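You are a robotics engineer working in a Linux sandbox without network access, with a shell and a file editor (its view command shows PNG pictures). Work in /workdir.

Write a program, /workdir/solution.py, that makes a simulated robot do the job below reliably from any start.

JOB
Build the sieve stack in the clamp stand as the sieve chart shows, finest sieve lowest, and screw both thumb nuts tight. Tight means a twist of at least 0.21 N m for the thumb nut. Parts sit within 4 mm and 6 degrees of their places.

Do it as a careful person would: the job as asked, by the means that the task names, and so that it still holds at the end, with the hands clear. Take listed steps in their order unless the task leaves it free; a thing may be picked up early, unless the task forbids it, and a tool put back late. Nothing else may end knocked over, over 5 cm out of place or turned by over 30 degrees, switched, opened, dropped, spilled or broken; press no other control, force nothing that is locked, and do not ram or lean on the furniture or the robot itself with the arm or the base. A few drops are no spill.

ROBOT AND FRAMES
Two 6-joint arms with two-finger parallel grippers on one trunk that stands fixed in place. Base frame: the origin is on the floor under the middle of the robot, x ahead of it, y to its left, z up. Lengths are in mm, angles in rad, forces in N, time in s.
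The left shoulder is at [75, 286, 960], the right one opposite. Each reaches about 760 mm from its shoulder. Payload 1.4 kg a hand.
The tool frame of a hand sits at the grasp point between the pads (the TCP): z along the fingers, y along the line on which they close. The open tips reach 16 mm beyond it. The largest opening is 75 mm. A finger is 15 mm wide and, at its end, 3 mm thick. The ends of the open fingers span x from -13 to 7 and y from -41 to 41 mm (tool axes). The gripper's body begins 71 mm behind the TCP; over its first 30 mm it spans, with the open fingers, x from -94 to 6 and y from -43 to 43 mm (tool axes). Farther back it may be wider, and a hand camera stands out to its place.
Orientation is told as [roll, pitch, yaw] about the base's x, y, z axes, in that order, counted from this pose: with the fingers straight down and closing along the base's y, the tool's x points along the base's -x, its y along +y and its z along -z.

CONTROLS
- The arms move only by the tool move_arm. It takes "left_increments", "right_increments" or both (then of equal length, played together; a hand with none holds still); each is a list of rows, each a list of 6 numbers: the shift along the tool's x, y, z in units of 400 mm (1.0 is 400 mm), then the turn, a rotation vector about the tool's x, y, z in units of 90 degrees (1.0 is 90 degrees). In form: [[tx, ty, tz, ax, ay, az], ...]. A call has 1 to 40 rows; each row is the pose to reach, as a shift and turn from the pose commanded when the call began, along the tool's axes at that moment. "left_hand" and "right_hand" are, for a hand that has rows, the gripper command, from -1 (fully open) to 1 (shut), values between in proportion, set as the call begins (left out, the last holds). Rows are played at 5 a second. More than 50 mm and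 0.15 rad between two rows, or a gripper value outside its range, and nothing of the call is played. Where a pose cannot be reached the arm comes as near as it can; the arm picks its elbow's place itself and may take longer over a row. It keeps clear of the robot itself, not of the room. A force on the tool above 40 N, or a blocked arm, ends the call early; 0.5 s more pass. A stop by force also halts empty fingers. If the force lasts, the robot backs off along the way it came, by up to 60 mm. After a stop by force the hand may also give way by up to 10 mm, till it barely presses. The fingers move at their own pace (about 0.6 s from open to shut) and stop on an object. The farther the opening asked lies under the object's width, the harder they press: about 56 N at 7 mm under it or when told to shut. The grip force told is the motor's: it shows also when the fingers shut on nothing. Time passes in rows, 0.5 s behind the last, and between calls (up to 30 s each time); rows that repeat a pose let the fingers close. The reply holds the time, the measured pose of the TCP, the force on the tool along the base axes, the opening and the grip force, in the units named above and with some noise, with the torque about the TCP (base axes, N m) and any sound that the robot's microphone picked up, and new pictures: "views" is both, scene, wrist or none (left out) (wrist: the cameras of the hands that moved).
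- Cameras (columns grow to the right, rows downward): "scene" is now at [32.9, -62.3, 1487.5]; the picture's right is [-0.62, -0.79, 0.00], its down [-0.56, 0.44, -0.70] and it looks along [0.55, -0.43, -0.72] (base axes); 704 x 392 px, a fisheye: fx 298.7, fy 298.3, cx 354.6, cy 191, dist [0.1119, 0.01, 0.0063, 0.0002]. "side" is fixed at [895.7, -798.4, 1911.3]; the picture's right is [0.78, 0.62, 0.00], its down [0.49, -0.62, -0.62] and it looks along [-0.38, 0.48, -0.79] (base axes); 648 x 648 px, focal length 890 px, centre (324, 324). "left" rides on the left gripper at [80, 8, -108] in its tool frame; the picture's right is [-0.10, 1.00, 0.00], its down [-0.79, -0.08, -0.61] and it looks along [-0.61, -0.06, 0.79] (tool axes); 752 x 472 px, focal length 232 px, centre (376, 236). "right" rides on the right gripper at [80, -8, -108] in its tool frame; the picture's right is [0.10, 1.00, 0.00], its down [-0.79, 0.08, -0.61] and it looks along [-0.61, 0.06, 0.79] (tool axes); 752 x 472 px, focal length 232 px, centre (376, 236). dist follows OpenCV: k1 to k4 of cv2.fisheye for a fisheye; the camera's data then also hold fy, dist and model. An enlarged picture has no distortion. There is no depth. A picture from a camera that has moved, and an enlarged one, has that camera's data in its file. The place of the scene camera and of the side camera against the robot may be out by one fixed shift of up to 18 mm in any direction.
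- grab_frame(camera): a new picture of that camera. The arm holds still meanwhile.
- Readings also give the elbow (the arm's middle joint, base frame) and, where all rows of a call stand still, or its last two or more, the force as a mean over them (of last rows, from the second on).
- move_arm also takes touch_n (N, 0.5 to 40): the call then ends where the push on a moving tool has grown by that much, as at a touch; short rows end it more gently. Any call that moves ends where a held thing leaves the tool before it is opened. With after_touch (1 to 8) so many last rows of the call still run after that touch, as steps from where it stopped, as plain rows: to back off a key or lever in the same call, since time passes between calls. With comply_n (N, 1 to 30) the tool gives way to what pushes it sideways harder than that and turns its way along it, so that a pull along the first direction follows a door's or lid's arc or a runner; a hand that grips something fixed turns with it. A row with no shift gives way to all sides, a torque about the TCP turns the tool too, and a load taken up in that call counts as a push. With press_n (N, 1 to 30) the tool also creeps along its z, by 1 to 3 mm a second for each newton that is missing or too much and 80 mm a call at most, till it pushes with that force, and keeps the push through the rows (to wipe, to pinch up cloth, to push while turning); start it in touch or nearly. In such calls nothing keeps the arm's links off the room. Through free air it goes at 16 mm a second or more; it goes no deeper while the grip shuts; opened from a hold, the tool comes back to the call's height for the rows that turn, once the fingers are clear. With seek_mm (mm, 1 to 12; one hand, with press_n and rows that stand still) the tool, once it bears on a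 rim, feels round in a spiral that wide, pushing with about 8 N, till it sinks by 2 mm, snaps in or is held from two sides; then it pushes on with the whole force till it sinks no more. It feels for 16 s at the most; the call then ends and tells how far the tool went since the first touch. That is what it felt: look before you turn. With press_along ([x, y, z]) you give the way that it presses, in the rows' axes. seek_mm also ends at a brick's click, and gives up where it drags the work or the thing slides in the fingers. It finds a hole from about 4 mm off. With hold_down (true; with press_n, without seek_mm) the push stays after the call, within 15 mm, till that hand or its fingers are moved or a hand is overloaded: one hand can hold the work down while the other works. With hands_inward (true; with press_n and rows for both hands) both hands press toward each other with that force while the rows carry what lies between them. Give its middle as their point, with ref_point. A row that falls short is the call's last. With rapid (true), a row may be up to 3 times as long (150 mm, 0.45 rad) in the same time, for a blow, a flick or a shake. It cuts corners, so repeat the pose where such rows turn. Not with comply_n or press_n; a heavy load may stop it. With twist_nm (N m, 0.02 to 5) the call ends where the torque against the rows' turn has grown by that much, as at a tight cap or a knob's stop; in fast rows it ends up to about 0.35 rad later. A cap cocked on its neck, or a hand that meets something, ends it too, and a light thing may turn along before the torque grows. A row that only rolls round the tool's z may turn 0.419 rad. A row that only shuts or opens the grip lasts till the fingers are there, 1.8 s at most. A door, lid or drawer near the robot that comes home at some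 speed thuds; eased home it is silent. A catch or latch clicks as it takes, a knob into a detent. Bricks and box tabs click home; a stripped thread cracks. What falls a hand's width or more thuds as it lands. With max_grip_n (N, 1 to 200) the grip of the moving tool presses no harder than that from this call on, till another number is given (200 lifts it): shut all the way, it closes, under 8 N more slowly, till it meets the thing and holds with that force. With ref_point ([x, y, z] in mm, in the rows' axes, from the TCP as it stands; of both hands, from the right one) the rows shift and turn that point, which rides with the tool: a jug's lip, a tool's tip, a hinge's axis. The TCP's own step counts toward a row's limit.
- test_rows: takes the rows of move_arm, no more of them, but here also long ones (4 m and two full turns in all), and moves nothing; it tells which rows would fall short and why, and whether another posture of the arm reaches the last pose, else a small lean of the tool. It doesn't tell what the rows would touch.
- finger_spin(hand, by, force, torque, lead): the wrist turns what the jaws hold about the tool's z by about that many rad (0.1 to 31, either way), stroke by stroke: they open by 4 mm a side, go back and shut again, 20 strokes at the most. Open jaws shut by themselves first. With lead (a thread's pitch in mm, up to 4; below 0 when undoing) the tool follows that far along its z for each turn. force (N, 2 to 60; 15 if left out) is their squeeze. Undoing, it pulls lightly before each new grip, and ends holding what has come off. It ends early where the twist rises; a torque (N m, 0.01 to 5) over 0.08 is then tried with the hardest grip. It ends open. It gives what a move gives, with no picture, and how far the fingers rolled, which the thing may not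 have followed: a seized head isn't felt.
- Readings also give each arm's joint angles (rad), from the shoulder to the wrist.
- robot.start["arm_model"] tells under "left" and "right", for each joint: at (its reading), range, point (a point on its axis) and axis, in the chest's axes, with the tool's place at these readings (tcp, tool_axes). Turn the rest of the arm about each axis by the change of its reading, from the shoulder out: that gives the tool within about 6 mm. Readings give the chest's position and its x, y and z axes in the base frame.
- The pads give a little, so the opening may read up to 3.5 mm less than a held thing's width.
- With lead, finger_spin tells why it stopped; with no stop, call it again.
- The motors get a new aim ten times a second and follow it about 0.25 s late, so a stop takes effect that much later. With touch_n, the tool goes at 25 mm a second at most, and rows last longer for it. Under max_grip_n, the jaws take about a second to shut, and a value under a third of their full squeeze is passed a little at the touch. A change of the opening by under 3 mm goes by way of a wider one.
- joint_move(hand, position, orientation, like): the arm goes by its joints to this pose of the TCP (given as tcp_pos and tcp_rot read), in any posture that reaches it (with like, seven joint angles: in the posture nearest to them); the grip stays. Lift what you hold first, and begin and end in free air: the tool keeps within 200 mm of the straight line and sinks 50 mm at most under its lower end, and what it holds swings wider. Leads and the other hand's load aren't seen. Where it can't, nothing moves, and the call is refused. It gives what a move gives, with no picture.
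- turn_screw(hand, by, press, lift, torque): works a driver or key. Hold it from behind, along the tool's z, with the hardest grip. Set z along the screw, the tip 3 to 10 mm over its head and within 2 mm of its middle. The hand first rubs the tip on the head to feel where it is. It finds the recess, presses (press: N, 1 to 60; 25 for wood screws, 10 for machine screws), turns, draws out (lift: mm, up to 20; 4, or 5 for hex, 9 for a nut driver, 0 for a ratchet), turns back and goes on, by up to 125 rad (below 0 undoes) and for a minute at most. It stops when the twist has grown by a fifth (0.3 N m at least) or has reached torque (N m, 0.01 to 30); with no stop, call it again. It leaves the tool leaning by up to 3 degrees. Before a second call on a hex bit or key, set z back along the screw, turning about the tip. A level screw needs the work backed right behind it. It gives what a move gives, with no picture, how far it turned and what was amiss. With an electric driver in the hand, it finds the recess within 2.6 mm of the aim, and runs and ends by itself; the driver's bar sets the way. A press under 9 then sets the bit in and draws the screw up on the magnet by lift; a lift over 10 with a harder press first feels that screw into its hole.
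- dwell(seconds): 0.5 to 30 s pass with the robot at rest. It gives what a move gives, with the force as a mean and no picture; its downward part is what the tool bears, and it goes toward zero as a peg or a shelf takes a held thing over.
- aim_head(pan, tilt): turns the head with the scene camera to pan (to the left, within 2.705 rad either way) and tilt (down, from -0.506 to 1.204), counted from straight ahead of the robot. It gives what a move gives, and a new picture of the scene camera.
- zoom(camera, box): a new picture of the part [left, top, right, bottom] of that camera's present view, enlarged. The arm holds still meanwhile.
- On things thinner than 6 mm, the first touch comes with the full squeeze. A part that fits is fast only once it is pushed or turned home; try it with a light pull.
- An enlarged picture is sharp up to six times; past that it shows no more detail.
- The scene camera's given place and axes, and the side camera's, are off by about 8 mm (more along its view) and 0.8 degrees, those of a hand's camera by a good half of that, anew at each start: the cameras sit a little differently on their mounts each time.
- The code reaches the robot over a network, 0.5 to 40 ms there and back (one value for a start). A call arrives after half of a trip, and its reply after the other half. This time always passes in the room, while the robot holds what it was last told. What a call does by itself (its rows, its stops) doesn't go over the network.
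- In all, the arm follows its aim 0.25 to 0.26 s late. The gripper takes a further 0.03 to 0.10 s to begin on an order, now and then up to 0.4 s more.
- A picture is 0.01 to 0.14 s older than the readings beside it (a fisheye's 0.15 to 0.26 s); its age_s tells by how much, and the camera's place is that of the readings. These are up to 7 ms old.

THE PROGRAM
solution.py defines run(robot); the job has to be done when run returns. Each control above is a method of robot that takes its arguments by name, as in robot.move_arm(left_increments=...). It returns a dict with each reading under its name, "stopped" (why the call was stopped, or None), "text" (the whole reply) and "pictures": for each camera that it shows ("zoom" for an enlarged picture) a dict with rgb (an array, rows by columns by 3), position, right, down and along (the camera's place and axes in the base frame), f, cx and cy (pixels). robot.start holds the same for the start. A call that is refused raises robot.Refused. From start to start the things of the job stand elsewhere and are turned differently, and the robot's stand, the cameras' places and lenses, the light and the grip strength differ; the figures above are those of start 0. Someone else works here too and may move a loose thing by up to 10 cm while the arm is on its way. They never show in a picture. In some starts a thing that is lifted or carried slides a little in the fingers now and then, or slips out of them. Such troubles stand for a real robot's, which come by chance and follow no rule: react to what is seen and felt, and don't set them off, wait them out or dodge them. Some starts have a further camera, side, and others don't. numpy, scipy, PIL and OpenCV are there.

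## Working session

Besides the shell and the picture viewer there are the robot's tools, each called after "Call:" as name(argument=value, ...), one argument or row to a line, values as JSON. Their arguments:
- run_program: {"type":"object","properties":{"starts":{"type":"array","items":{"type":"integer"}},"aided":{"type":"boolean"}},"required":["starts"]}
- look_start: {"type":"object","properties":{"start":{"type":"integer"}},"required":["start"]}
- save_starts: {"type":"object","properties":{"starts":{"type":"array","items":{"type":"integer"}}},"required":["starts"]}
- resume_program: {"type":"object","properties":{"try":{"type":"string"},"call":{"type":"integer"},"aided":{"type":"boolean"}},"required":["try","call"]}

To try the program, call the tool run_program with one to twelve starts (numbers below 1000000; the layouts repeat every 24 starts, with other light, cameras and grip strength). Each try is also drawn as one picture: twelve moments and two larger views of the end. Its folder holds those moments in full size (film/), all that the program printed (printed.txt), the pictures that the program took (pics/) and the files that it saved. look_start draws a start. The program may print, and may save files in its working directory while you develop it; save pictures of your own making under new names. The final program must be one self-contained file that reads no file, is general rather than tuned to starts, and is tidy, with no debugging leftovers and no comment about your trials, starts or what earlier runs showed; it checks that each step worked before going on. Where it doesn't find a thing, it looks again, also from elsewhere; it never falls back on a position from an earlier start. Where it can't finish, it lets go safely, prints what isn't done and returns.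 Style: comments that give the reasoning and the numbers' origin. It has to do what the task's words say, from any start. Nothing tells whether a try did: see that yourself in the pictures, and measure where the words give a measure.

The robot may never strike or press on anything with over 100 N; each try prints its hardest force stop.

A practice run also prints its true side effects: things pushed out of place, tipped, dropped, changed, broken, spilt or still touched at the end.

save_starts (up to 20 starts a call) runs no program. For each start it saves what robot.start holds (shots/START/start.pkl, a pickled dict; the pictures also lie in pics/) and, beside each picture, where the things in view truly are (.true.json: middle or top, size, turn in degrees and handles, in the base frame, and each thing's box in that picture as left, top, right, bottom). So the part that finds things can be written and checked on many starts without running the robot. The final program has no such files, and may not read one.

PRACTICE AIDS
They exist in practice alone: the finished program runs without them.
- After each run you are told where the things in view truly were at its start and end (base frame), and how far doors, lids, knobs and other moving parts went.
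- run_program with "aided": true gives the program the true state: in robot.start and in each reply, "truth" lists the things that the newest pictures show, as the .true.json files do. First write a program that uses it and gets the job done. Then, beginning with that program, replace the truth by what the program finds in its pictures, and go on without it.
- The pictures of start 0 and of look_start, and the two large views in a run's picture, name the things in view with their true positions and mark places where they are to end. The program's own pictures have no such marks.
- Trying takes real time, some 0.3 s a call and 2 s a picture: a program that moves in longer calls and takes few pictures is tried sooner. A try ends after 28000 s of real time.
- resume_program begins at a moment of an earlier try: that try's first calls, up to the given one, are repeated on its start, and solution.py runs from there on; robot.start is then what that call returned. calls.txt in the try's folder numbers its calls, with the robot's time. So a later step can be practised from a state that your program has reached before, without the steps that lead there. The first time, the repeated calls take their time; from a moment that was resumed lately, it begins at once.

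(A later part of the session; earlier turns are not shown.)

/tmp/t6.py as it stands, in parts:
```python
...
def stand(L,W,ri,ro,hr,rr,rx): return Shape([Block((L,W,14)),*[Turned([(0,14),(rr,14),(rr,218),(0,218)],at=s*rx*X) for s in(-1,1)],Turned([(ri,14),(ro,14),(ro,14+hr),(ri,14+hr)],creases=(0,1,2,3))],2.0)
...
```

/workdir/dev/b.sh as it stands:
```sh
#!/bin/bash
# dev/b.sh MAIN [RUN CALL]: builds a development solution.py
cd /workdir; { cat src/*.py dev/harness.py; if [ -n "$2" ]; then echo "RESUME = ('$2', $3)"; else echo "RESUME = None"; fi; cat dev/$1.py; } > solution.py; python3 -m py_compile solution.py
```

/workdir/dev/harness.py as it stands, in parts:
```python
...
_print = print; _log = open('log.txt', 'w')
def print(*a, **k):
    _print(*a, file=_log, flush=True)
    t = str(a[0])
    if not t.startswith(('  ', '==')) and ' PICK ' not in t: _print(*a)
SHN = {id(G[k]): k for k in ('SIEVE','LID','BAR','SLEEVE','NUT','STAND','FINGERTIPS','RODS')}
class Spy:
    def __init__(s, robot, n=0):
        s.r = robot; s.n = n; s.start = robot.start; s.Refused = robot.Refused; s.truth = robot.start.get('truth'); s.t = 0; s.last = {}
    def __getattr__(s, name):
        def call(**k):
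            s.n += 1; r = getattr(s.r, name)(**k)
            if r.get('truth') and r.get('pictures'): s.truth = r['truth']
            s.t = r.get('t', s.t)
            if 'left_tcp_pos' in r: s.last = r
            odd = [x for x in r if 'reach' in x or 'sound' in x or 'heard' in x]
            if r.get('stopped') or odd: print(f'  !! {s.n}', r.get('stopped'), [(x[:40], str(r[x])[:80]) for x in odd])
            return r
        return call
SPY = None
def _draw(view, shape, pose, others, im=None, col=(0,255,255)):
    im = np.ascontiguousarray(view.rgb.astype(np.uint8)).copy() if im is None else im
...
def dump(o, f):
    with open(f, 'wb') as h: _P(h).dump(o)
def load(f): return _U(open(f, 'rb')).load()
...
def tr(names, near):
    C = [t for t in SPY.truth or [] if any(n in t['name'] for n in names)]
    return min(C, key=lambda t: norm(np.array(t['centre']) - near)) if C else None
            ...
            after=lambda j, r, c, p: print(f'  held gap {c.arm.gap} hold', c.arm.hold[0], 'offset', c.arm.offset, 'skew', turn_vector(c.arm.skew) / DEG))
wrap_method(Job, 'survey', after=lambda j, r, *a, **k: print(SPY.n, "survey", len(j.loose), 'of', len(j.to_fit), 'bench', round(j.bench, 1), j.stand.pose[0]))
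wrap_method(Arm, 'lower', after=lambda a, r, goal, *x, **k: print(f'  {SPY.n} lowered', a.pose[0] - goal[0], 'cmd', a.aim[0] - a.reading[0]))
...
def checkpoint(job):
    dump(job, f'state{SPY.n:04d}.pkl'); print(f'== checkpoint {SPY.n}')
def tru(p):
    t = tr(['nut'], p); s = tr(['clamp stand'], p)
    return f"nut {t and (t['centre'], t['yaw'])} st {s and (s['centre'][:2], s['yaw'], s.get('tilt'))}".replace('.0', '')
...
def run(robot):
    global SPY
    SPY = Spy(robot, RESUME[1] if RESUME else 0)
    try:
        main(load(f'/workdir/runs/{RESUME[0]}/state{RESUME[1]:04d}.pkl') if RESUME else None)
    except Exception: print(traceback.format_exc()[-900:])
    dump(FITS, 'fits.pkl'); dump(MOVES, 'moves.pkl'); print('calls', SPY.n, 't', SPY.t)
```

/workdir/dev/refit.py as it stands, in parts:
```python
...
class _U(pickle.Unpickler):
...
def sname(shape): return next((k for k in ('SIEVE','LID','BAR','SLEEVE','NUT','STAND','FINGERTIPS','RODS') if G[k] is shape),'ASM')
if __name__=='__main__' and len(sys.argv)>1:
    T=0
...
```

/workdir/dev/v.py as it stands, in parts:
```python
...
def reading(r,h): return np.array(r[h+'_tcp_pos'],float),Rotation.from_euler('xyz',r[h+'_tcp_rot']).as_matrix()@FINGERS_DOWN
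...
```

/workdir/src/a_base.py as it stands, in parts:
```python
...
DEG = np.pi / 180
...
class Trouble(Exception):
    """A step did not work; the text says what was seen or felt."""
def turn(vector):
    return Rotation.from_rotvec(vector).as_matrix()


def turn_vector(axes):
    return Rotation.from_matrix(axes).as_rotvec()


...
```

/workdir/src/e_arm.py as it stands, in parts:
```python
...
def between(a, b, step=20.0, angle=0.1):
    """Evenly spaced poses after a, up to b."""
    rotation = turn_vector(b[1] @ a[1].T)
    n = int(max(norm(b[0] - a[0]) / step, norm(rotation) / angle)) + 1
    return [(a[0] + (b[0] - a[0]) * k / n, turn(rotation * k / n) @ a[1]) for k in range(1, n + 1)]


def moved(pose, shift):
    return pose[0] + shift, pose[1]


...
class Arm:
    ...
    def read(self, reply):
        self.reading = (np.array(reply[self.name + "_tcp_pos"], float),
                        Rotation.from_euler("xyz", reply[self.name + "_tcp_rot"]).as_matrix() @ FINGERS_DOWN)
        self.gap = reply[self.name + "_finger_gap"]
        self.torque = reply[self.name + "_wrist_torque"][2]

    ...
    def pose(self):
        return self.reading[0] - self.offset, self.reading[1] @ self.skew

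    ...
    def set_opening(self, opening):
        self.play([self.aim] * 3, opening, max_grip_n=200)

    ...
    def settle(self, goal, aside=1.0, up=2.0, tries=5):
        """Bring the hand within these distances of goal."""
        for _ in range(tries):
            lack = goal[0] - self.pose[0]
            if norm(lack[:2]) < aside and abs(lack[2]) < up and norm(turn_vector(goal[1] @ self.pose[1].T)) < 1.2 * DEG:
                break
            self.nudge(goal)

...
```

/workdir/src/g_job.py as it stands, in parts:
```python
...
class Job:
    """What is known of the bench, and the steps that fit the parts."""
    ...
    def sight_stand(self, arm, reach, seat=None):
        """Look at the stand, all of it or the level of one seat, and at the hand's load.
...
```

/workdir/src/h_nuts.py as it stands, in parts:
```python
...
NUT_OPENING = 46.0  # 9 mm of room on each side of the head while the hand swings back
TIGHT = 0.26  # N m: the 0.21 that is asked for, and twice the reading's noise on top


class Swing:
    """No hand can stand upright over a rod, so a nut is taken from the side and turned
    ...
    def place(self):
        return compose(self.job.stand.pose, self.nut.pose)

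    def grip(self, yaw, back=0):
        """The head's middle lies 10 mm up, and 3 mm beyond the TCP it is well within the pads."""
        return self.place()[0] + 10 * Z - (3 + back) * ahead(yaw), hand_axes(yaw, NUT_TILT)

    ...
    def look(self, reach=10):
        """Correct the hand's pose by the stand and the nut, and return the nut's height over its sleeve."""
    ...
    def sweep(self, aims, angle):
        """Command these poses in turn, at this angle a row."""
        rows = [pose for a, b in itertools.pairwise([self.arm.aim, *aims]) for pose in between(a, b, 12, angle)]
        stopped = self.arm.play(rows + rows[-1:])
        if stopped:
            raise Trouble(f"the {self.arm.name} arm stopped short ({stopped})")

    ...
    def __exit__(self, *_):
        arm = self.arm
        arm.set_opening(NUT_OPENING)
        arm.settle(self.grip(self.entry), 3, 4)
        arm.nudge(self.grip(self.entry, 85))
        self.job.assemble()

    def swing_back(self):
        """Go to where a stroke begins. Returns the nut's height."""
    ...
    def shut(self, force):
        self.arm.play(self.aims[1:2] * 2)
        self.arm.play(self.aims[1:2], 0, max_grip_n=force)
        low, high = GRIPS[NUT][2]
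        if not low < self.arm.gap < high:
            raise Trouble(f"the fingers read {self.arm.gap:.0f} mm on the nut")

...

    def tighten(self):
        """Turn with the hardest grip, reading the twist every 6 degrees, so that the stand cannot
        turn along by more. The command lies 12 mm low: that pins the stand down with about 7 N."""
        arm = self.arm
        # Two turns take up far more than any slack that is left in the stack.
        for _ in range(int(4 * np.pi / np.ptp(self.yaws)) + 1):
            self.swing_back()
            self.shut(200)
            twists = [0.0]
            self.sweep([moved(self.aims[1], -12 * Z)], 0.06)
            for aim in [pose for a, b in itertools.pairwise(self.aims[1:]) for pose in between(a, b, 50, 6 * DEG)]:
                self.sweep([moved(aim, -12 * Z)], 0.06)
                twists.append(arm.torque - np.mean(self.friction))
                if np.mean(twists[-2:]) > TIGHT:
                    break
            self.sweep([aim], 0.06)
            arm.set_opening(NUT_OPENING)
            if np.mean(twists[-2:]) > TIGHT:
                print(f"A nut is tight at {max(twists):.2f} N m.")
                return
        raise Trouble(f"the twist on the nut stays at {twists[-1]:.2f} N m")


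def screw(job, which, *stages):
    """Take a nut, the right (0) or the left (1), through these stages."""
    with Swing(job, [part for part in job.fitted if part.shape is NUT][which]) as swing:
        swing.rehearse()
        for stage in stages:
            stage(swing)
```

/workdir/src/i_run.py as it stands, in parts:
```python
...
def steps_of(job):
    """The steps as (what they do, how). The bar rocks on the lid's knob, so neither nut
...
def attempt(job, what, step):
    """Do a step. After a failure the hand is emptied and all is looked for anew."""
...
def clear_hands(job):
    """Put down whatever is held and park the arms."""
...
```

```bash
cd /workdir; grep -v "NUT r2.5" runs/028_start0/log.txt | head -50 | cut -c1-200
```

```text
  933 ASM r10 s0.57 d [-0.6 -0.4 -0.5] a [-0.1  0.1 -0.3] 0.8s
  933 h 0.27 [-1.  -0.2 -2. ] nut ([563, -88, 1014], 105) st ([569, -145], -84, 0)
  961 ASM r10 s0.59 d [ 0.1 -0.7 -0.1] a [-0.1  0.   0.2] 0.8s
  961 h 0.01 [ 0.9 -0.1 -0.2] nut ([563, -88, 1014], 4) st ([569, -145], -84, 0)
  989 ASM r10 s0.59 d [-2.9  2.1  0.1] a [-0.2 -0.  -2.9] 0.7s
  989 h 0.06 [-0.5  1.7  0.7] nut ([563, -86, 1014], -101) st ([566, -144], -87, 0)
A nut is tight at 0.42 N m.
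  1009 ASM r15 s0.53 d [-1.7  0.7 -1.4] a [ 0.7 -0.5 -3.3] 1.5s
nut ([564, -84, 1013], -169) st ([564, -142], -90, 0)
  1027 ASM r45 s0.52 d [  7.9 -16.   -3.9] a [-8.3  0.9  1.3] 2.7s
  1028 ASM r12 s0.55 d [-1.2  0.1 -0.2] a [-0.1 -0.4  0.8] 2.1s
  1031 ASM r45 s0.65 d [ 3.8 -1.  -2.6] a [-0.7  0.2 -1.1] 2.4s
  1032 ASM r12 s0.65 d [-1.1  0.2 -0.4] a [-0.   0.4 -0.7] 2.2s
1032 survey 0 of 0 bench 778.3 [ 559.8 -150.2  778.3]
nut ([564, -200, 1014], 51) st ([564, -142], -90, 0) 89.45113550458235
  1034 ASM r25 s0.55 d [ 0.1 -2.2 -0.2] a [-0.6 -0.9 -3.6] 1.4s
  1037 ASM r8 s0.57 d [ 0.9 -1.8 -0.2] a [-0.4  0.4  4.3] 0.9s
  1040 ASM r10 s0.57 d [-0.2 -1.8 -0.2] a [-0. -0. -0.] 0.9s
  1045 ASM r10 s0.54 d [-2.1  3.   1.3] a [-0.1  0.1  0.3] 0.8s
  1047 ASM r10 s0.56 d [ 0.7 -1.  -0.3] a [-0.  -0.3 -0.4] 1.0s
  1049 ASM r10 s0.42 d [2.4 0.3 0.7] a [ 0.4 -1.5 -0.9] 1.0s
  1051 ASM r10 s0.56 d [-2.1  0.9 -0.2] a [0.7 1.1 0.5] 1.1s
  1053 ASM r10 s0.56 d [-1.1  0.9 -0.2] a [0.3 0.  0.4] 1.1s
  1055 ASM r10 s0.52 d [-1.  -1.2  0.4] a [-0.2 -0.1  0.3] 0.7s
  1055 rehearsed right [ 71.5  46.1  20.7  -4.7 -30.1 -55.5] [0.07, 0.06, 0.07, 0.03, 0.03, 0.03]
  1058 ASM r10 s0.52 d [-0.3  0.3  0.2] a [-0.1  0.  -0.1] 1.0s
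  1058 h 0.43 [0.5 0.2 2.6] nut ([564, -200, 1014], 55) st ([564, -142], -90, 0)
  1091 ASM r10 s0.49 d [-0.6  0.1 -0.5] a [-0.  -0.1  0.3] 0.9s
  1091 h 0.23 [-0.7  0.  -0.6] nut ([564, -200, 1014], -69) st ([563, -142], -90, 0)
A nut is tight at 0.62 N m.
nut ([564, -200, 1014], -69) st ([563, -142], -90, 0) 89.45113550458235
  1124 ASM r45 s0.56 d [ 1.2 -0.5  1.5] a [-0.  -0.7 -0.1] 2.5s
  1125 ASM r12 s0.56 d [-0.7 -0.1  0.6] a [ 0.1  0.6 -0.1] 2.1s
  1128 ASM r45 s0.63 d [ 0.9 -3.3 -1.4] a [ 0.4 -0.3 -0.8] 2.3s
  1129 ASM r12 s0.65 d [-0.6  0.   0.4] a [-0.   0.1 -0. ] 2.0s
1129 survey 0 of 0 bench 778.3 [ 558.2 -149.7  778.3]
nut ([561, -200, 1014], -110) st ([562, -142], -91, 0) 88.47560154916017
  1131 ASM r25 s0.65 d [ 1.3 -0.7  1. ] a [ 0.1 -0.2 -0.2] 1.7s
  1135 ASM r8 s0.56 d [ 0.3  0.  -0.3] a [ 0.  -0.2  0.2] 0.8s
  1138 ASM r10 s0.55 d [-0.6 -1.4  0.3] a [-0.1 -0.1 -0.2] 0.6s
  1140 ASM r10 s0.53 d [-0.1 -0.3  0.2] a [-0.1  0.3  0.9] 0.6s
nut ([563, -84, 1013], -169) st ([562, -142], -91, 0)
 undo 25.7 24.8 -0.11 nut ([565, -84, 1014], -168) st ([563, -142], -91, 1)
 undo 27.2 26.4 -0.14 nut ([566, -84, 1014], -167) st ([564, -142], -91, 1)
 undo 28.7 27.6 -0.21 nut ([567, -84, 1014], -166) st ([564, -142], -91, 1)
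 undo 30.2 29.3 -0.17 nut ([566, -84, 1014], -164) st ([564, -142], -91, 1)
 undo 31.7 30.7 -0.17 nut ([566, -84, 1014], -163) st ([564, -142], -91, 1)
 undo 33.2 32.0 -0.16 nut ([566, -84, 1014], -161) st ([563, -142], -91, 1)
 undo 34.7 34.0 -0.2 nut ([565, -84, 1014], -159) st ([563, -142], -91, 0)
 undo 36.2 35.5 -0.2 nut ([566, -84, 1014], -158) st ([563, -142], -91, 1)
```

```bash
cd /workdir && python - <<'E'
exec(open('dev/refit.py').read().split("if __name__")[0])
M=_U(open('runs/028_start0/moves.pkl','rb')).load()
row=[]
for n,a,aim,rd,gap,F,T,k in M:
    if gap<30: row.append(f'{T[2]:.2f}'.replace('0.','.'))
    elif row: print(n,' '.join(row)); row=[]
E
grep -i -c "sound\|click\|crack" runs/02[5-8]*/log.txt; grep '!!' runs/02[5-8]*/log.txt | head; python - <<'E'
import pickle
s=pickle.load(open('/workdir/shots/0/start.pkl','rb')); print(s.keys()); print(s['text'][:1500])
E
```

```text
958 .01 -.07 .08 .06 .08 .01 .07 .07 .07 .10 .05 .08 .04 .09 .07 .12 .07 .08 .07 .08 .04 .13 -.04
986 .07 -.09 .10 .14 .11 .13 .12 .16 .11 .14 .11 .10 .15 .12 .18 .17 .15 .15 .17 .14 .13 .14 .03
1008 -.01 -.04 .13 .15 .18 .17 .18 .19 .17 .18 .20 .21 .21 .20 .21 .45 .22
1088 -.01 -.03 .08 .09 .09 .08 .12 .11 .14 .08 .08 .12 .14 .14 .10 .17 .12 .15 .19 .16 .16 .16 .19 .11 .17 .16 .17 .10
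1106 .01 -.04 .08 .15 .13 .15 .19 .18 .13 .16 .41 .67 .25
1168 -.02 .10 -.11 -.14 -.21 -.17 -.17 -.16 -.20 -.20 -.16 -.17 -.22 -.20
runs/025_start0/log.txt:0
runs/026_start0/log.txt:0
runs/027_start0/log.txt:0
runs/028_start0/log.txt:0
runs/025_start0/log.txt:  !! 984 stopped in row 27 (right hand): the torque grew by the amount asked; the commanded pose is now the measured one []
dict_keys(['stopped', 'text', 't', 'left_tcp_pos', 'left_tcp_rot', 'left_force', 'left_wrist_torque', 'left_finger_gap', 'left_grasp_force', 'left_joint angles', 'left_elbow', 'right_tcp_pos', 'right_tcp_rot', 'right_force', 'right_wrist_torque', 'right_finger_gap', 'right_grasp_force', 'right_joint angles', 'right_elbow', 'chest position', 'chest axes', 'head pan, tilt', 'pictures', 'arm_model'])
t: 0.0
left_tcp_pos: [265.1, 71.8, 1010.2]
left_tcp_rot: [0.002, -0.009, -0.01]
left_force: [-0.4, 0.3, 0.2]
left_wrist_torque: [0.01, -0.01, -0.01]
left_finger_gap: 75.1
left_grasp_force: 0.1
left_joint angles: [0.745, 0.257, 0.0, 1.414, 1.466, 1.578, 0.737]
left_elbow: [124.3, 242.3, 1215.7]
right_tcp_pos: [221.7, -505.0, 1009.2]
right_tcp_rot: [-0.009, 0.003, -0.009]
right_force: [0.6, -0.1, -0.3]
right_wrist_torque: [-0.01, 0.02, 0.0]
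right_finger_gap: 75.1
right_grasp_force: 0.1
right_joint angles: [-0.78, 0.072, 0.0, 1.635, 1.431, 1.58, -0.771]
right_elbow: [85.2, -326.9, 1225.7]
chest position: [0.0, 0.1, 960.0]
chest axes: [[1.0, -0.0002, 0.0], [0.0002, 1.0, 0.0], [0.0, 0.0, 1.0]]
head pan, tilt: [-0.668, 0.799]
```

```bash
cd /workdir
cat > dev/m6.py <<'E'
def probe(s, steps):
    arm = s.arm; s.look(15); arm.settle(s.grip(s.entry), 1, 2); s.look(15); arm.settle(s.grip(s.entry), 1, 2); print(tru(s.place()[0]))
    arm.set_opening(0); s.sweep([moved(arm.aim, -10 * Z)], .06); out = []
    for d, n in steps:
        for k in range(n):
            s.sweep([(arm.aim[0], turn(Z * d * DEG) @ arm.aim[1])], .02); t = arm.torque
            if k % 2 or t > .3:
                SPY.grab_frame(camera=arm.name); a, b = tr(['nut'], s.place()[0]), tr(['clamp stand'], Z); out.append(f"{t}({a['yaw'] - b['yaw']:.0f})")
            else: out.append(f'{t}')
            if t > .42: break
        print(d, ' '.join(out)); out = []
    s.sweep([moved(arm.aim, 10 * Z)], .06); arm.set_opening(46)
def main(job):
    s = job.s; s.friction = [0.03]; s.tighten(); del job.s
    probe(s, [(-1, 8), (0.7, 16), (-1.5, 14)]); s.__exit__()
    screw(job, 0, Swing.tighten)
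    with Swing(job, job.fitted[-1]) as s:
        probe(s, [(-1, 12), (0.7, 12), (4, 8), (-4, 14)])
E
dev/b.sh m6 025_start0 930
```

```text
(no output)
```

Call:
resume_program(
  try="025_start0",
  call=930,
  aided=true,
)

```text
start 0: the program ran to its end; ended at 1940 s after 306 calls; force stops 0; side effects: none; picture: runs/029_start0/film.png
truly, at the start (base frame, mm): sieve pan middle [571.0, 13.0, 790.0], turned -97.0 degrees; test sieve middle [424.0, 1.0, 790.0], turned -14.0 degrees; test sieve middle [468.0, -374.0, 790.0], turned -65.0 degrees; test sieve middle [527.0, 103.0, 790.0], turned -38.0 degrees; test sieve middle [457.0, -93.0, 790.0], turned -123.0 degrees; test sieve middle [560.0, -290.0, 790.0], turned -87.0 degrees; test sieve middle [417.0, 94.0, 790.0], turned -76.0 degrees; sieve lid middle [449.0, -494.0, 786.0], turned 25.0 degrees; clamp bar middle [396.0, -223.0, 781.0], turned -85.0 degrees; spacer sleeve middle [403.0, -387.0, 783.0], turned -10.0 degrees; spacer sleeve middle [494.0, -4.0, 783.0], turned -66.0 degrees; thumb nut middle [491.0, -290.0, 782.0], turned -104.0 degrees; thumb nut middle [598.0, -370.0, 782.0], turned -17.0 degrees; clamp stand middle [565.0, -140.0, 898.0], turned -90.0 degrees
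truly, at the end (base frame, mm): sieve pan middle [560.0, -139.0, 804.0], turned -128.0 degrees; test sieve middle [560.0, -139.0, 828.0], turned -50.0 degrees; test sieve middle [560.0, -139.0, 852.0], turned -50.0 degrees; test sieve middle [561.0, -139.0, 875.0], turned -78.0 degrees; test sieve middle [561.0, -139.0, 899.0], turned -157.0 degrees; test sieve middle [562.0, -139.0, 923.0], turned -83.0 degrees; test sieve middle [561.0, -139.0, 947.0], turned -109.0 degrees; sieve lid middle [561.0, -140.0, 967.0], turned 65.0 degrees; clamp bar middle [559.0, -139.0, 984.0], turned 84.0 degrees; spacer sleeve middle [553.0, -197.0, 998.0], turned 7.0 degrees; spacer sleeve middle [565.0, -81.0, 998.0], turned -86.0 degrees; thumb nut middle [554.0, -197.0, 1014.0], turned -114.0 degrees; thumb nut middle [565.0, -81.0, 1013.0], turned -177.0 degrees; clamp stand middle [560.0, -139.0, 898.0], turned -96.0 degrees; sieve chart middle [695.0, -256.0, 803.0], turned -89.0 degrees; low spot switch middle [830.0, -199.0, 840.0], turned to 18.0 degrees (shut -18.0, open 18.0)
truly, parts that move: low spot switch turns from -18 (shut) to 18 (open) degrees: 18 at the start, 18 to 18 on the way, 18 at the end; light bar switch turns from -18 (shut) to 18 (open) degrees: 18 at the start, 18 to 18 on the way, 18 at the end
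A nut is tight at 0.36 N m.
nut ([563, -85, 1013], -170) st ([564, -143], -89, 0)
-1 0.1 0.2(-82) 0.23 0.26(-81) 0.28 0.3(-81) 0.31(-82) 0.33(-82)
0.7 0.17 -0.06(-82) -0.08 -0.05(-81) -0.07 -0.1(-80) -0.03 -0.09(-78) -0.08 -0.1(-77) -0.08 -0.09(-76) -0.08 -0.07(-74) -0.02 -0.06(-73)
-1.5 0.08 0.1(-75) 0.09 0.07(-78) 0.14 0.07(-81) 0.13 0.34(-82) 0.37(-82) 0.47(-82)
A nut is tight at 0.49 N m.
nut ([565, -82, 1013], -175) st ([560, -139], -95, 0)
-1 0.02 0.16(-80) 0.13 0.23(-81) 0.23 0.35(-82) 0.37(-82) 0.46(-82)
0.7 0.21 0.02(-82) -0.06 -0.07(-81) -0.13 -0.16(-79) -0.11 -0.16(-78) -0.11 -0.16(-77) -0.09 -0.1(-76)
4 -0.12 -0.19(-68) -0.17 -0.16(-61) -0.15 -0.16(-52) -0.14 -0.12(-44)
-4 0.14 0.13(-50) 0.16 0.2(-58) 0.15 0.2(-66) 0.27 0.21(-74) 0.28 0.28(-81) 0.64(-82)
calls 1236 t 1940.3
```

```bash
cd /workdir
python - <<'E'
s=open('/workdir/src/h_nuts.py').read()
s=s.replace('''TIGHT = 0.26  # N m: the 0.21 that is asked for, and twice the reading's noise on top
''','''TIGHT = 0.26  # N m: the 0.21 that is asked for, and twice the reading's noise on top
HOME = 0.42  # N m: as much again as rubbing on the sleeve can take before the nut is home
PIN = -20 * Z  # a command this much too low pins the stand to the bench with about 12 N
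''')
a=s.index('    def tighten(self):'); b=s.index('def screw(')
s=s[:a]+'''    def stand_turns_along(self):
        """Whether the hand has turned 5 degrees less against the stand than its motors tell."""
        arm = self.arm
        self.job.sight_stand(arm, 15, self.place())
        return turn_vector(arm.pose[1] @ (arm.reading[1] @ self.at_start[1]).T)[2] > 5 * DEG

    def firm_stroke(self):
        """Turn with the hardest grip, and read the twist every 5 degrees, so that the
        stand cannot be turned by much more. Returns the twist if the nut got tight."""
        self.shut(200)
        self.sweep([moved(self.aims[1], PIN)], 0.06)
        for aim in [pose for a, b in itertools.pairwise(self.aims[1:]) for pose in between(a, b, 50, 5.5 * DEG)]:
            self.sweep([moved(aim, PIN)], 0.06)
            twist = self.arm.torque - np.mean(self.friction)
            tight = twist > HOME or twist > TIGHT and self.stand_turns_along()
            if tight:
                break
        self.sweep([aim], 0.06)
        self.arm.set_opening(NUT_OPENING)
        return twist if tight else None

    def tighten(self):
        # Two turns take up far more than any slack that is left in the stack.
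        for _ in range(int(4 * np.pi / np.ptp(self.yaws)) + 1):
            self.swing_back()
            twist = self.firm_stroke()
            if twist:
                print(f"A nut is tight at {twist:.2f} N m.")
                return
        raise Trouble("the twist on the nut does not rise")


'''+s[b:]
open('/workdir/src/h_nuts.py','w').write(s)
s=open('/workdir/dev/harness.py').read()
s=s.replace("dump(job, f'state{SPY.n:04d}.pkl'); print(f'== checkpoint {SPY.n}')","dump(job, f'state{SPY.n:04d}.pkl'); print(f'== checkpoint {SPY.n} t {SPY.t:.0f} wall {time.time() - T0:.0f}')")
s=s.replace("SPY = None\n","SPY = None; T0 = time.time()\n")
s=s.replace("print('calls', SPY.n, 't', SPY.t)","print('calls', SPY.n, 't', SPY.t, 'wall', round(time.time() - T0), {k: (len(v), round(sum(v))) for k, v in SPY.cost.items()})")
s=s.replace("s.n += 1; r = getattr(s.r, name)(**k)","s.n += 1; t0 = time.time(); r = getattr(s.r, name)(**k); s.cost.setdefault(name, []).append(time.time() - t0)")
s=s.replace("s.t = 0; s.last = {}","s.t = 0; s.last = {}; s.cost = {}")
s=s.replace("""    _print(*a, file=_log, flush=True)
    t = str(a[0])
""","""    t = str(a[0])
    if t.startswith('Could not'): a = (SPY.n, *a)
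    _print(*a, file=_log, flush=True)
""")
s=s.replace("""print(SPY.n, "survey", len(j.loose)""","""print(f'  {SPY.n}', "survey", len(j.loose)""")
open('/workdir/dev/harness.py','w').write(s)
E
cat > dev/m0.py <<'E'
def main(job):
    if job is None: job = Job(SPY); job.done = 0
    steps = steps_of(job)[job.done:]
    while steps and attempt(job, *steps[0]):
        steps.pop(0); job.done += 1; checkpoint(job)
    clear_hands(job); print('left', len(steps))
E
dev/b.sh m0
```

```text
(no output)
```

Call:
run_program(
  starts=[60,51],
)

```text
start 60: the program ran to its end; ended at 608 s after 434 calls; force stops 0; side effects: none; picture: runs/030_start60/film.png
truly, at the start (base frame, mm): sieve pan middle [612.0, 142.0, 790.0], turned 13.0 degrees; test sieve middle [434.0, 155.0, 790.0], turned 7.0 degrees; test sieve middle [620.0, -215.0, 790.0], turned -90.0 degrees; test sieve middle [613.0, 230.0, 790.0], turned -71.0 degrees; test sieve middle [482.0, 56.0, 790.0], turned -77.0 degrees; test sieve middle [612.0, -139.0, 790.0], turned -95.0 degrees; test sieve middle [523.0, 216.0, 790.0], turned -6.0 degrees; sieve lid middle [489.0, -216.0, 786.0], turned -81.0 degrees; clamp bar middle [501.0, -71.0, 781.0], turned -58.0 degrees; spacer sleeve middle [416.0, -137.0, 783.0], turned 138.0 degrees; spacer sleeve middle [540.0, 133.0, 783.0], turned -2.0 degrees; thumb nut middle [557.0, -237.0, 782.0], turned -125.0 degrees; thumb nut middle [542.0, -318.0, 782.0], turned -118.0 degrees; clamp stand middle [615.0, 10.0, 898.0], turned -90.0 degrees
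truly, at the end (base frame, mm): sieve pan middle [616.0, 10.0, 804.0], turned 23.0 degrees; test sieve middle [616.0, 10.0, 828.0], turned 23.0 degrees; test sieve middle [616.0, 11.0, 852.0], turned -90.0 degrees; test sieve middle [615.0, 11.0, 876.0], turned -71.0 degrees; test sieve middle [616.0, 11.0, 900.0], turned -55.0 degrees; test sieve middle [610.0, -138.0, 790.0], turned -95.0 degrees; test sieve middle [523.0, 216.0, 790.0], turned -6.0 degrees; sieve lid middle [489.0, -216.0, 786.0], turned -81.0 degrees; clamp bar middle [501.0, -71.0, 781.0], turned -58.0 degrees; spacer sleeve middle [416.0, -137.0, 783.0], turned 138.0 degrees; spacer sleeve middle [540.0, 133.0, 783.0], turned -2.0 degrees; thumb nut middle [557.0, -237.0, 782.0], turned -125.0 degrees; thumb nut middle [542.0, -318.0, 782.0], turned -118.0 degrees
truly, parts that move: low spot switch turns from -18 (shut) to 18 (open) degrees: 18 at the start, 18 to 18 on the way, 18 at the end; high spot switch turns from -18 (shut) to 18 (open) degrees: 18 at the start, 18 to 18 on the way, 18 at the end; light bar switch turns from -18 (shut) to 18 (open) degrees: 18 at the start, 18 to 18 on the way, 18 at the end
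306 Could not fit the 2 mm sieve: the 2 mm sieve is not where it was seen before.
338 Could not fit the 2 mm sieve: the 2 mm sieve is not where it was seen before.
368 Could not fit the 2 mm sieve: the 2 mm sieve is not where it was seen before.
396 Could not fit the 2 mm sieve: the 2 mm sieve is not where it was seen before.
429 Could not fit the 2 mm sieve: the 2 mm sieve is not where it was seen before.
left 13
calls 434 t 607.9 wall 637 {'move_arm': (288, 370), 'aim_head': (5, 8), 'zoom': (141, 125)}

start 51: the program ran to its end; ended at 455 s after 292 calls; force stops 0; side effects: none; picture: runs/030_start51/film.png
truly, at the start (base frame, mm): sieve pan middle [489.0, 188.0, 790.0], turned -10.0 degrees; test sieve middle [383.0, 203.0, 790.0], turned 162.0 degrees; test sieve middle [487.0, -175.0, 790.0], turned -88.0 degrees; test sieve middle [473.0, 277.0, 790.0], turned -176.0 degrees; test sieve middle [335.0, 112.0, 790.0], turned -86.0 degrees; test sieve middle [467.0, -78.0, 790.0], turned -88.0 degrees; test sieve middle [378.0, 295.0, 790.0], turned 129.0 degrees; sieve lid middle [362.0, -254.0, 786.0], turned -122.0 degrees; clamp bar middle [310.0, -65.0, 781.0], turned 93.0 degrees; spacer sleeve middle [378.0, -3.0, 783.0], turned 175.0 degrees; spacer sleeve middle [376.0, 44.0, 783.0], turned 30.0 degrees; thumb nut middle [487.0, -274.0, 782.0], turned 20.0 degrees; thumb nut middle [357.0, -178.0, 782.0], turned 4.0 degrees; clamp stand middle [465.0, 60.0, 898.0], turned -90.0 degrees; sieve chart middle [577.0, -26.0, 803.0], turned -89.0 degrees
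truly, at the end (base frame, mm): sieve pan middle [459.0, 56.0, 804.0], turned -9.0 degrees; test sieve middle [458.0, 56.0, 828.0], turned 167.0 degrees; test sieve middle [458.0, 56.0, 852.0], turned -99.0 degrees; test sieve middle [458.0, 55.0, 876.0], turned 172.0 degrees; test sieve middle [458.0, 55.0, 900.0], turned -66.0 degrees; test sieve middle [471.0, -85.0, 790.0], turned -87.0 degrees; test sieve middle [378.0, 295.0, 790.0], turned 129.0 degrees; sieve lid middle [362.0, -254.0, 786.0], turned -122.0 degrees; clamp bar middle [310.0, -65.0, 781.0], turned 93.0 degrees; spacer sleeve middle [378.0, -3.0, 783.0], turned 175.0 degrees; spacer sleeve middle [376.0, 44.0, 783.0], turned 30.0 degrees; thumb nut middle [487.0, -274.0, 782.0], turned 20.0 degrees; thumb nut middle [357.0, -178.0, 782.0], turned 4.0 degrees
truly, parts that move: low spot switch turns from -18 (shut) to 18 (open) degrees: 18 at the start, 18 to 18 on the way, 18 at the end; light bar switch turns from -18 (shut) to 18 (open) degrees: 18 at the start, 18 to 18 on the way, 18 at the end
201 Could not fit the 2 mm sieve: the left arm has no free way.
233 Could not fit the 2 mm sieve: the left arm has no free way.
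252 Could not fit the 2 mm sieve: the left arm has no free way.
271 Could not fit the 2 mm sieve: the left arm has no free way.
290 Could not fit the 2 mm sieve: the left arm has no free way.
left 13
calls 292 t 455.2 wall 486 {'move_arm': (172, 255), 'aim_head': (5, 7), 'zoom': (115, 103)}
```

```bash
cd /workdir; awk '$1+0<345' runs/030_start60/log.txt | cut -c1-150 | sed 's/  */ /g' | head -190 | grep -v "ASM r7\|SIEVE r3" | head -120
```

```text
 12 FINGERTIPS r20 s0.94 d [-4.5 -1.7 3.5] a [-0.1 -0.1 0.3] 0.6s
 14 STAND r45 s0.60 d [-19.3 9.3 -4.2] a [-7. 0.3 0.7] 6.7s
 15 STAND r12 s0.60 d [-0.4 0.1 -0. ] a [-0.1 -0. 0.1] 2.1s
 16 FINGERTIPS r20 s0.74 d [ 0.3 -1.6 -4.1] a [0. 0.3 0.1] 0.5s
 18 FINGERTIPS r20 s0.77 d [ 1.1 -1.2 -4.1] a [-0.2 0.3 0.1] 0.3s
 21 STAND r45 s0.70 d [-16.4 14.2 8.7] a [ 5.4 -1. -3.4] 5.9s
 22 STAND r12 s0.69 d [ 0.5 -0.8 -0.3] a [-0. -0.1 -0.5] 1.9s
 22 survey 13 of 13 bench 772.4 [632.5 -2.9 772.4]
== checkpoint 22 t 40 wall 58
22 t=40 PICK pan [629.2 130.8 772.4] left tilt 40 yaw -17/-7 ease 14
 25 SIEVE r25 s0.62 d [ 4.1 -1.1 7.5] a [ 0.1 -2.1 -0. ] 0.6s
 27 SIEVE r7 s0.59 d [-0.2 0. 0.2] a [0. 0.1 0. ] 0.2s
 31 SIEVE r5 s0.65 d [0. 0.8 0.1] a [ 0.2 0. -0. ] 0.2s
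 35 SIEVE r6 s0.72 d [ 1.9 -1. -0.5] a [ 0. -0.9 -0. ] 0.5s
 held gap 35.2 hold [18.6 0.3 20.8] offset [-18. 12.2 5.5] skew [-3.4 1.4 5.2]
 37 STAND r20 s0.63 d [2.2 1.9 5. ] a [ 0.3 -0.9 -0.1] 1.5s
 37 SIEVE r6 s0.64 d [ 0.8 -0.1 -0.4] a [-0. -0.2 -0. ] 0.4s
 40 STAND r7 s0.49 d [1.6 0. 2.7] a [-0.1 0.3 -0.4] 0.6s
 40 miss [ 1.4 0.9 18.5] lean 0.8 gap 35.4 
 45 STAND r7 s0.47 d [ 0.2 -0.4 0.7] a [-0.1 0.5 -0.7] 0.8s
 45 miss [-0.4 1. 7.8] lean 0.7 gap 35.4 
 48 lowered [-0.7 0.3 -0.8] cmd [ 2.4 -2.6 -0.5]
 49 STAND r7 s0.48 d [-0.3 -0.1 -0.8] a [ 0. -0.2 0.7] 0.7s
 49 miss [-0.9 0.7 0.5] lean 0.2 gap 35.8 
 54 STAND r12 s0.63 d [-1.9 -2.6 -0.5] a [-0.2 -0.6 -0.3] 0.8s
 54 SIEVE r5 s0.66 d [0.2 0.3 0.5] a [ 1. 1.7 -0. ] 0.3s
== checkpoint 54 t 95 wall 103
54 t=95 PICK 0.125 mm sieve [448.5 143.6 772.4] left tilt 40 yaw -22/-7 ease 14
 56 SIEVE r25 s0.58 d [ 2.1 -1.8 2.3] a [ 0.5 -0.9 0. ] 0.6s
 59 SIEVE r7 s0.55 d [-1.2 -1.1 -0.8] a [-0.1 0.1 0. ] 0.1s
 63 SIEVE r5 s0.63 d [ 0.1 1. -0.6] a [ 0. -0.1 -0. ] 0.1s
 68 SIEVE r6 s0.65 d [ 2.9 -0.6 -0.4] a [-0.2 -1.3 0. ] 0.2s
 held gap 35.3 hold [18.7 0.3 20.4] offset [-18. 9.8 3.8] skew [-3.9 1.1 4.8]
 70 ASM r20 s0.62 d [-0.7 0.7 -1. ] a [ 0.1 -0.1 0.3] 1.1s
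 70 SIEVE r6 s0.59 d [ 0.2 0.1 -0.1] a [ 0. -0.2 -0. ] 0.2s
 73 miss [-1.7 -3.4 18.4] lean 1.3 gap 35.5 
 79 miss [ 1.2 -0.2 10.4] lean 0.5 gap 35.5 
 85 miss [-1.5 1.3 4.3] lean 0.6 gap 35.5 
 91 miss [-2.6 2.2 5.8] lean 0.6 gap 35.8 
 96 miss [ 0.5 0.1 10.3] lean 0.3 gap 35.9 
 100 lowered [ 3.4 -1.8 4.5] cmd [-5. 1.5 -8.2]
 101 miss [ 5.3 -1.6 6.4] lean 2.1 gap 36.0 
 104 miss [ 3.6 -0.9 15. ] lean 1.8 gap 36.0 
 110 miss [ 1.5 -0.5 15.6] lean 0.1 gap 36.2 
 114 miss [-0.3 0.1 9.4] lean 0.4 gap 36.2 
 121 lowered [0.6 0.2 0.2] cmd [ 2.3 -3.9 -0.6]
 122 miss [ 0.3 -0.6 0.4] lean 0.3 gap 36.2 
 130 ASM r12 s0.62 d [-2.5 -2.5 -1.5] a [-0.3 -0. -1.3] 0.7s
 130 SIEVE r5 s0.61 d [ 1.3 -0.9 0.4] a [1.2 1.3 0. ] 0.2s
== checkpoint 130 t 176 wall 187
130 t=176 PICK 0.25 mm sieve [ 641.3 -231.2 772.4] right tilt 46 yaw 7/9 ease 13
 133 SIEVE r25 s0.63 d [-2.1 -2.2 2.3] a [-1. -1. 0.] 0.7s
 135 SIEVE r7 s0.64 d [-0.4 -0.2 -0.2] a [-0.1 0.2 -0. ] 0.1s
 140 SIEVE r5 s0.61 d [-0.2 -1.2 -0.4] a [-0. -0. 0.] 0.1s
 150 SIEVE r6 s0.72 d [4.4 1.3 2.6] a [ 0.6 -6.3 -0. ] 0.2s
 held gap 34.8 hold [19.6 0.1 19.2] offset [-21.5 17.5 6.1] skew [-0.3 1.9 -5.8]
 152 ASM r20 s0.66 d [ 1.1 -2.2 1.8] a [ 0. -0.6 0.9] 1.1s
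 152 SIEVE r6 s0.73 d [ 0.6 0.1 -0.2] a [ 0.2 -0.3 0. ] 0.2s
 155 miss [-2.6 -1.3 11.4] lean 0.5 gap 35.1 
 161 miss [ 5.8 3.4 21.7] lean 2.1 gap 35.0 
 168 ASM r27 s0.52 d [-0.4 -1.2 -1.3] a [ 0.2 -0.3 -0.4] 2.2s
 168 miss [-4.1 -2.7 6.9] lean 1.1 gap 35.0 
 174 miss [-3.4 -2.4 1.9] lean 2.1 gap 35.1 
 180 miss [ 5.9 2.8 18.1] lean 2.6 gap 35.4 
 186 miss [ 1.8 -0.9 10.1] lean 1.0 gap 35.4 
 194 lowered [ 0.7 -0.6 0.4] cmd [-3. -1.1 -9.9]
 195 miss [ 1.7 -0.3 0.6] lean 0.9 gap 35.8 
 !! 198 None [('right hand out of reach, approached as f', 'row 1 (row 1: the arm is stretched; short by 11.0 mm and 0.0 rad)')]
 !! 199 None [('right hand out of reach, approached as f', 'row 1 (row 1: the arm is stretched; short by 7.0 mm and 0.0 rad)')]
 !! 200 None [('right hand out of reach, approached as f', 'row 1 (row 1: the arm is stretched; short by 7.0 mm and 0.0 rad)')]
 202 ASM r12 s0.55 d [-12. -3.6 7.2] a [-1.1 1.2 1. ] 0.8s
 202 SIEVE r5 s0.58 d [ 2.8 -0.1 -2.8] a [ 0.5 -2.9 -0. ] 0.2s
 204 ASM r12 s0.69 d [10.5 7.7 -5.5] a [ 1.4 -0.9 0.1] 0.7s
 204 SIEVE r5 s0.75 d [ 1.3 -0.1 0.2] a [-0.6 0.5 0. ] 0.1s
== checkpoint 204 t 266 wall 286
204 t=266 PICK 0.5 mm sieve [628.9 218.8 772.4] left tilt 44 yaw -8/-7 ease 13
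 207 SIEVE r25 s0.63 d [3.8 0. 2.7] a [ 0.8 -1.3 0. ] 0.7s
 210 SIEVE r7 s0.61 d [-0.6 1.3 -0.1] a [0. 0.1 0. ] 0.1s
 215 SIEVE r5 s0.57 d [ 1.1 1. -0.2] a [-0.1 -0. 0. ] 0.2s
 220 SIEVE r6 s0.71 d [ 3.5 -1.2 0.8] a [-0.3 -3.7 0. ] 0.2s
 held gap 35.0 hold [19.5 -0. 19.9] offset [-15.3 13.8 5.6] skew [-3.9 1.5 4.6]
 222 ASM r20 s0.57 d [ 1.6 3. -1.1] a [0.2 1.1 0.6] 1.2s
 222 SIEVE r6 s0.65 d [ 1.4 -0.3 -0.6] a [-0.2 -0.2 0. ] 0.2s
 225 miss [-1.4 0.3 19.6] lean 0.7 gap 35.3 
 231 miss [-2.9 1.8 5.7] lean 0.7 gap 35.2 
 237 miss [-1.8 1.6 5.6] lean 0.9 gap 35.2 
 243 miss [ 2.8 -0.7 15.9] lean 1.0 gap 35.3 
 249 miss [ 1.6 -0.5 14.3] lean 0.7 gap 35.8 
 252 lowered [-0.3 -0.5 -0.3] cmd [ 1.8 -3. 0.1]
 253 miss [0.5 0.4 0.8] lean 0.3 gap 35.8 
 257 ASM r12 s0.36 d [-13. 6.7 -1.2] a [ 0.8 -0.6 -2.9] 0.8s
 258 ASM r32 s0.56 d [-2.4 -0.8 -0.1] a [-0.1 0.8 0.3] 1.6s
 258 SIEVE r5 s0.64 d [ 0.8 -0.2 0.6] a [1.1 1.3 0. ] 0.2s
== checkpoint 258 t 335 wall 362
258 t=335 PICK 1 mm sieve [498.5 43.1 772.4] left tilt 48 yaw -30/-7 ease 13
 260 SIEVE r25 s0.66 d [ 1.6 -1.7 1.4] a [-0.7 -2.6 0. ] 0.7s
 263 SIEVE r7 s0.60 d [-2.3 -1.2 -1.3] a [ 0.2 0.3 -0. ] 0.2s
 266 SIEVE r5 s0.55 d [-0.3 -0.5 -0.3] a [-0.1 -0.1 0. ] 0.1s
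 271 SIEVE r6 s0.63 d [ 5.2 -3. 1. ] a [-1.8 -3.4 0. ] 0.3s
 held gap 35.8 hold [21.4 0.2 19.8] offset [-21. 10.4 4.9] skew [-4.1 1.4 4.9]
 273 ASM r20 s0.56 d [ 0.5 0.4 -1.4] a [0. 0.2 0.3] 1.3s
 273 SIEVE r6 s0.64 d [ 1.5 -0.1 -0.7] a [ 0.2 0. -0. ] 0.2s
 276 miss [ 0.4 -2.2 21.6] lean 0.8 gap 35.9 
 282 miss [-1.7 1.6 5.7] lean 0.4 gap 35.8 
 285 miss [0.2 0.7 9.4] lean 0.2 gap 35.9 
 288 lowered [-0.1 0.9 -0.8] cmd [-0.2 -3.3 -0.3]
 289 miss [-0.3 0. 1.2] lean 0.5 gap 35.9 
 293 ASM r12 s0.55 d [-0.8 0.6 -0.4] a [-0.4 0.6 1. ] 1.2s
 293 SIEVE r5 s0.62 d [0.5 0.3 0.8] a [2.3 0.3 0. ] 0.2s
== checkpoint 293 t 379 wall 413
293 t=379 PICK 2 mm sieve [ 632.3 -153.4 772.4] right tilt 52 yaw 7/17 ease 12
 296 SIEVE r25 s0.63 d [-2.7 -1.2 -0.1] a [-0.9 -0.8 -0. ] 0.7s
 299 SIEVE r7 s0.57 d [-0.4 -1.1 -0.5] a [ 0.1 0.1 -0. ] 0.1s
 306 SIEVE r5 s0.33 d [-0. 0.1 0.6] a [-0.3 0. 0. ] 0.1s
306 Could not fit the 2 mm sieve: the 2 mm sieve is not where it was seen before.
 322 ASM r45 s0.55 d [-1.1 0.9 -5.4] a [ 0.5 0.8 -1.2] 2.2s
 323 ASM r12 s0.54 d [-0.5 0.3 0.2] a [-0.1 -0.2 0. ] 0.9s
 326 ASM r45 s0.63 d [ 2.8 1.7 -4.4] a [ 1.1 1. -1. ] 2.0s
 327 ASM r12 s0.63 d [-0.5 0.3 0.7] a [-0.1 -0.1 -1.6] 0.9s
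 327 survey 8 of 8 bench 772.4 [632.2 -2.8 772.4]
```

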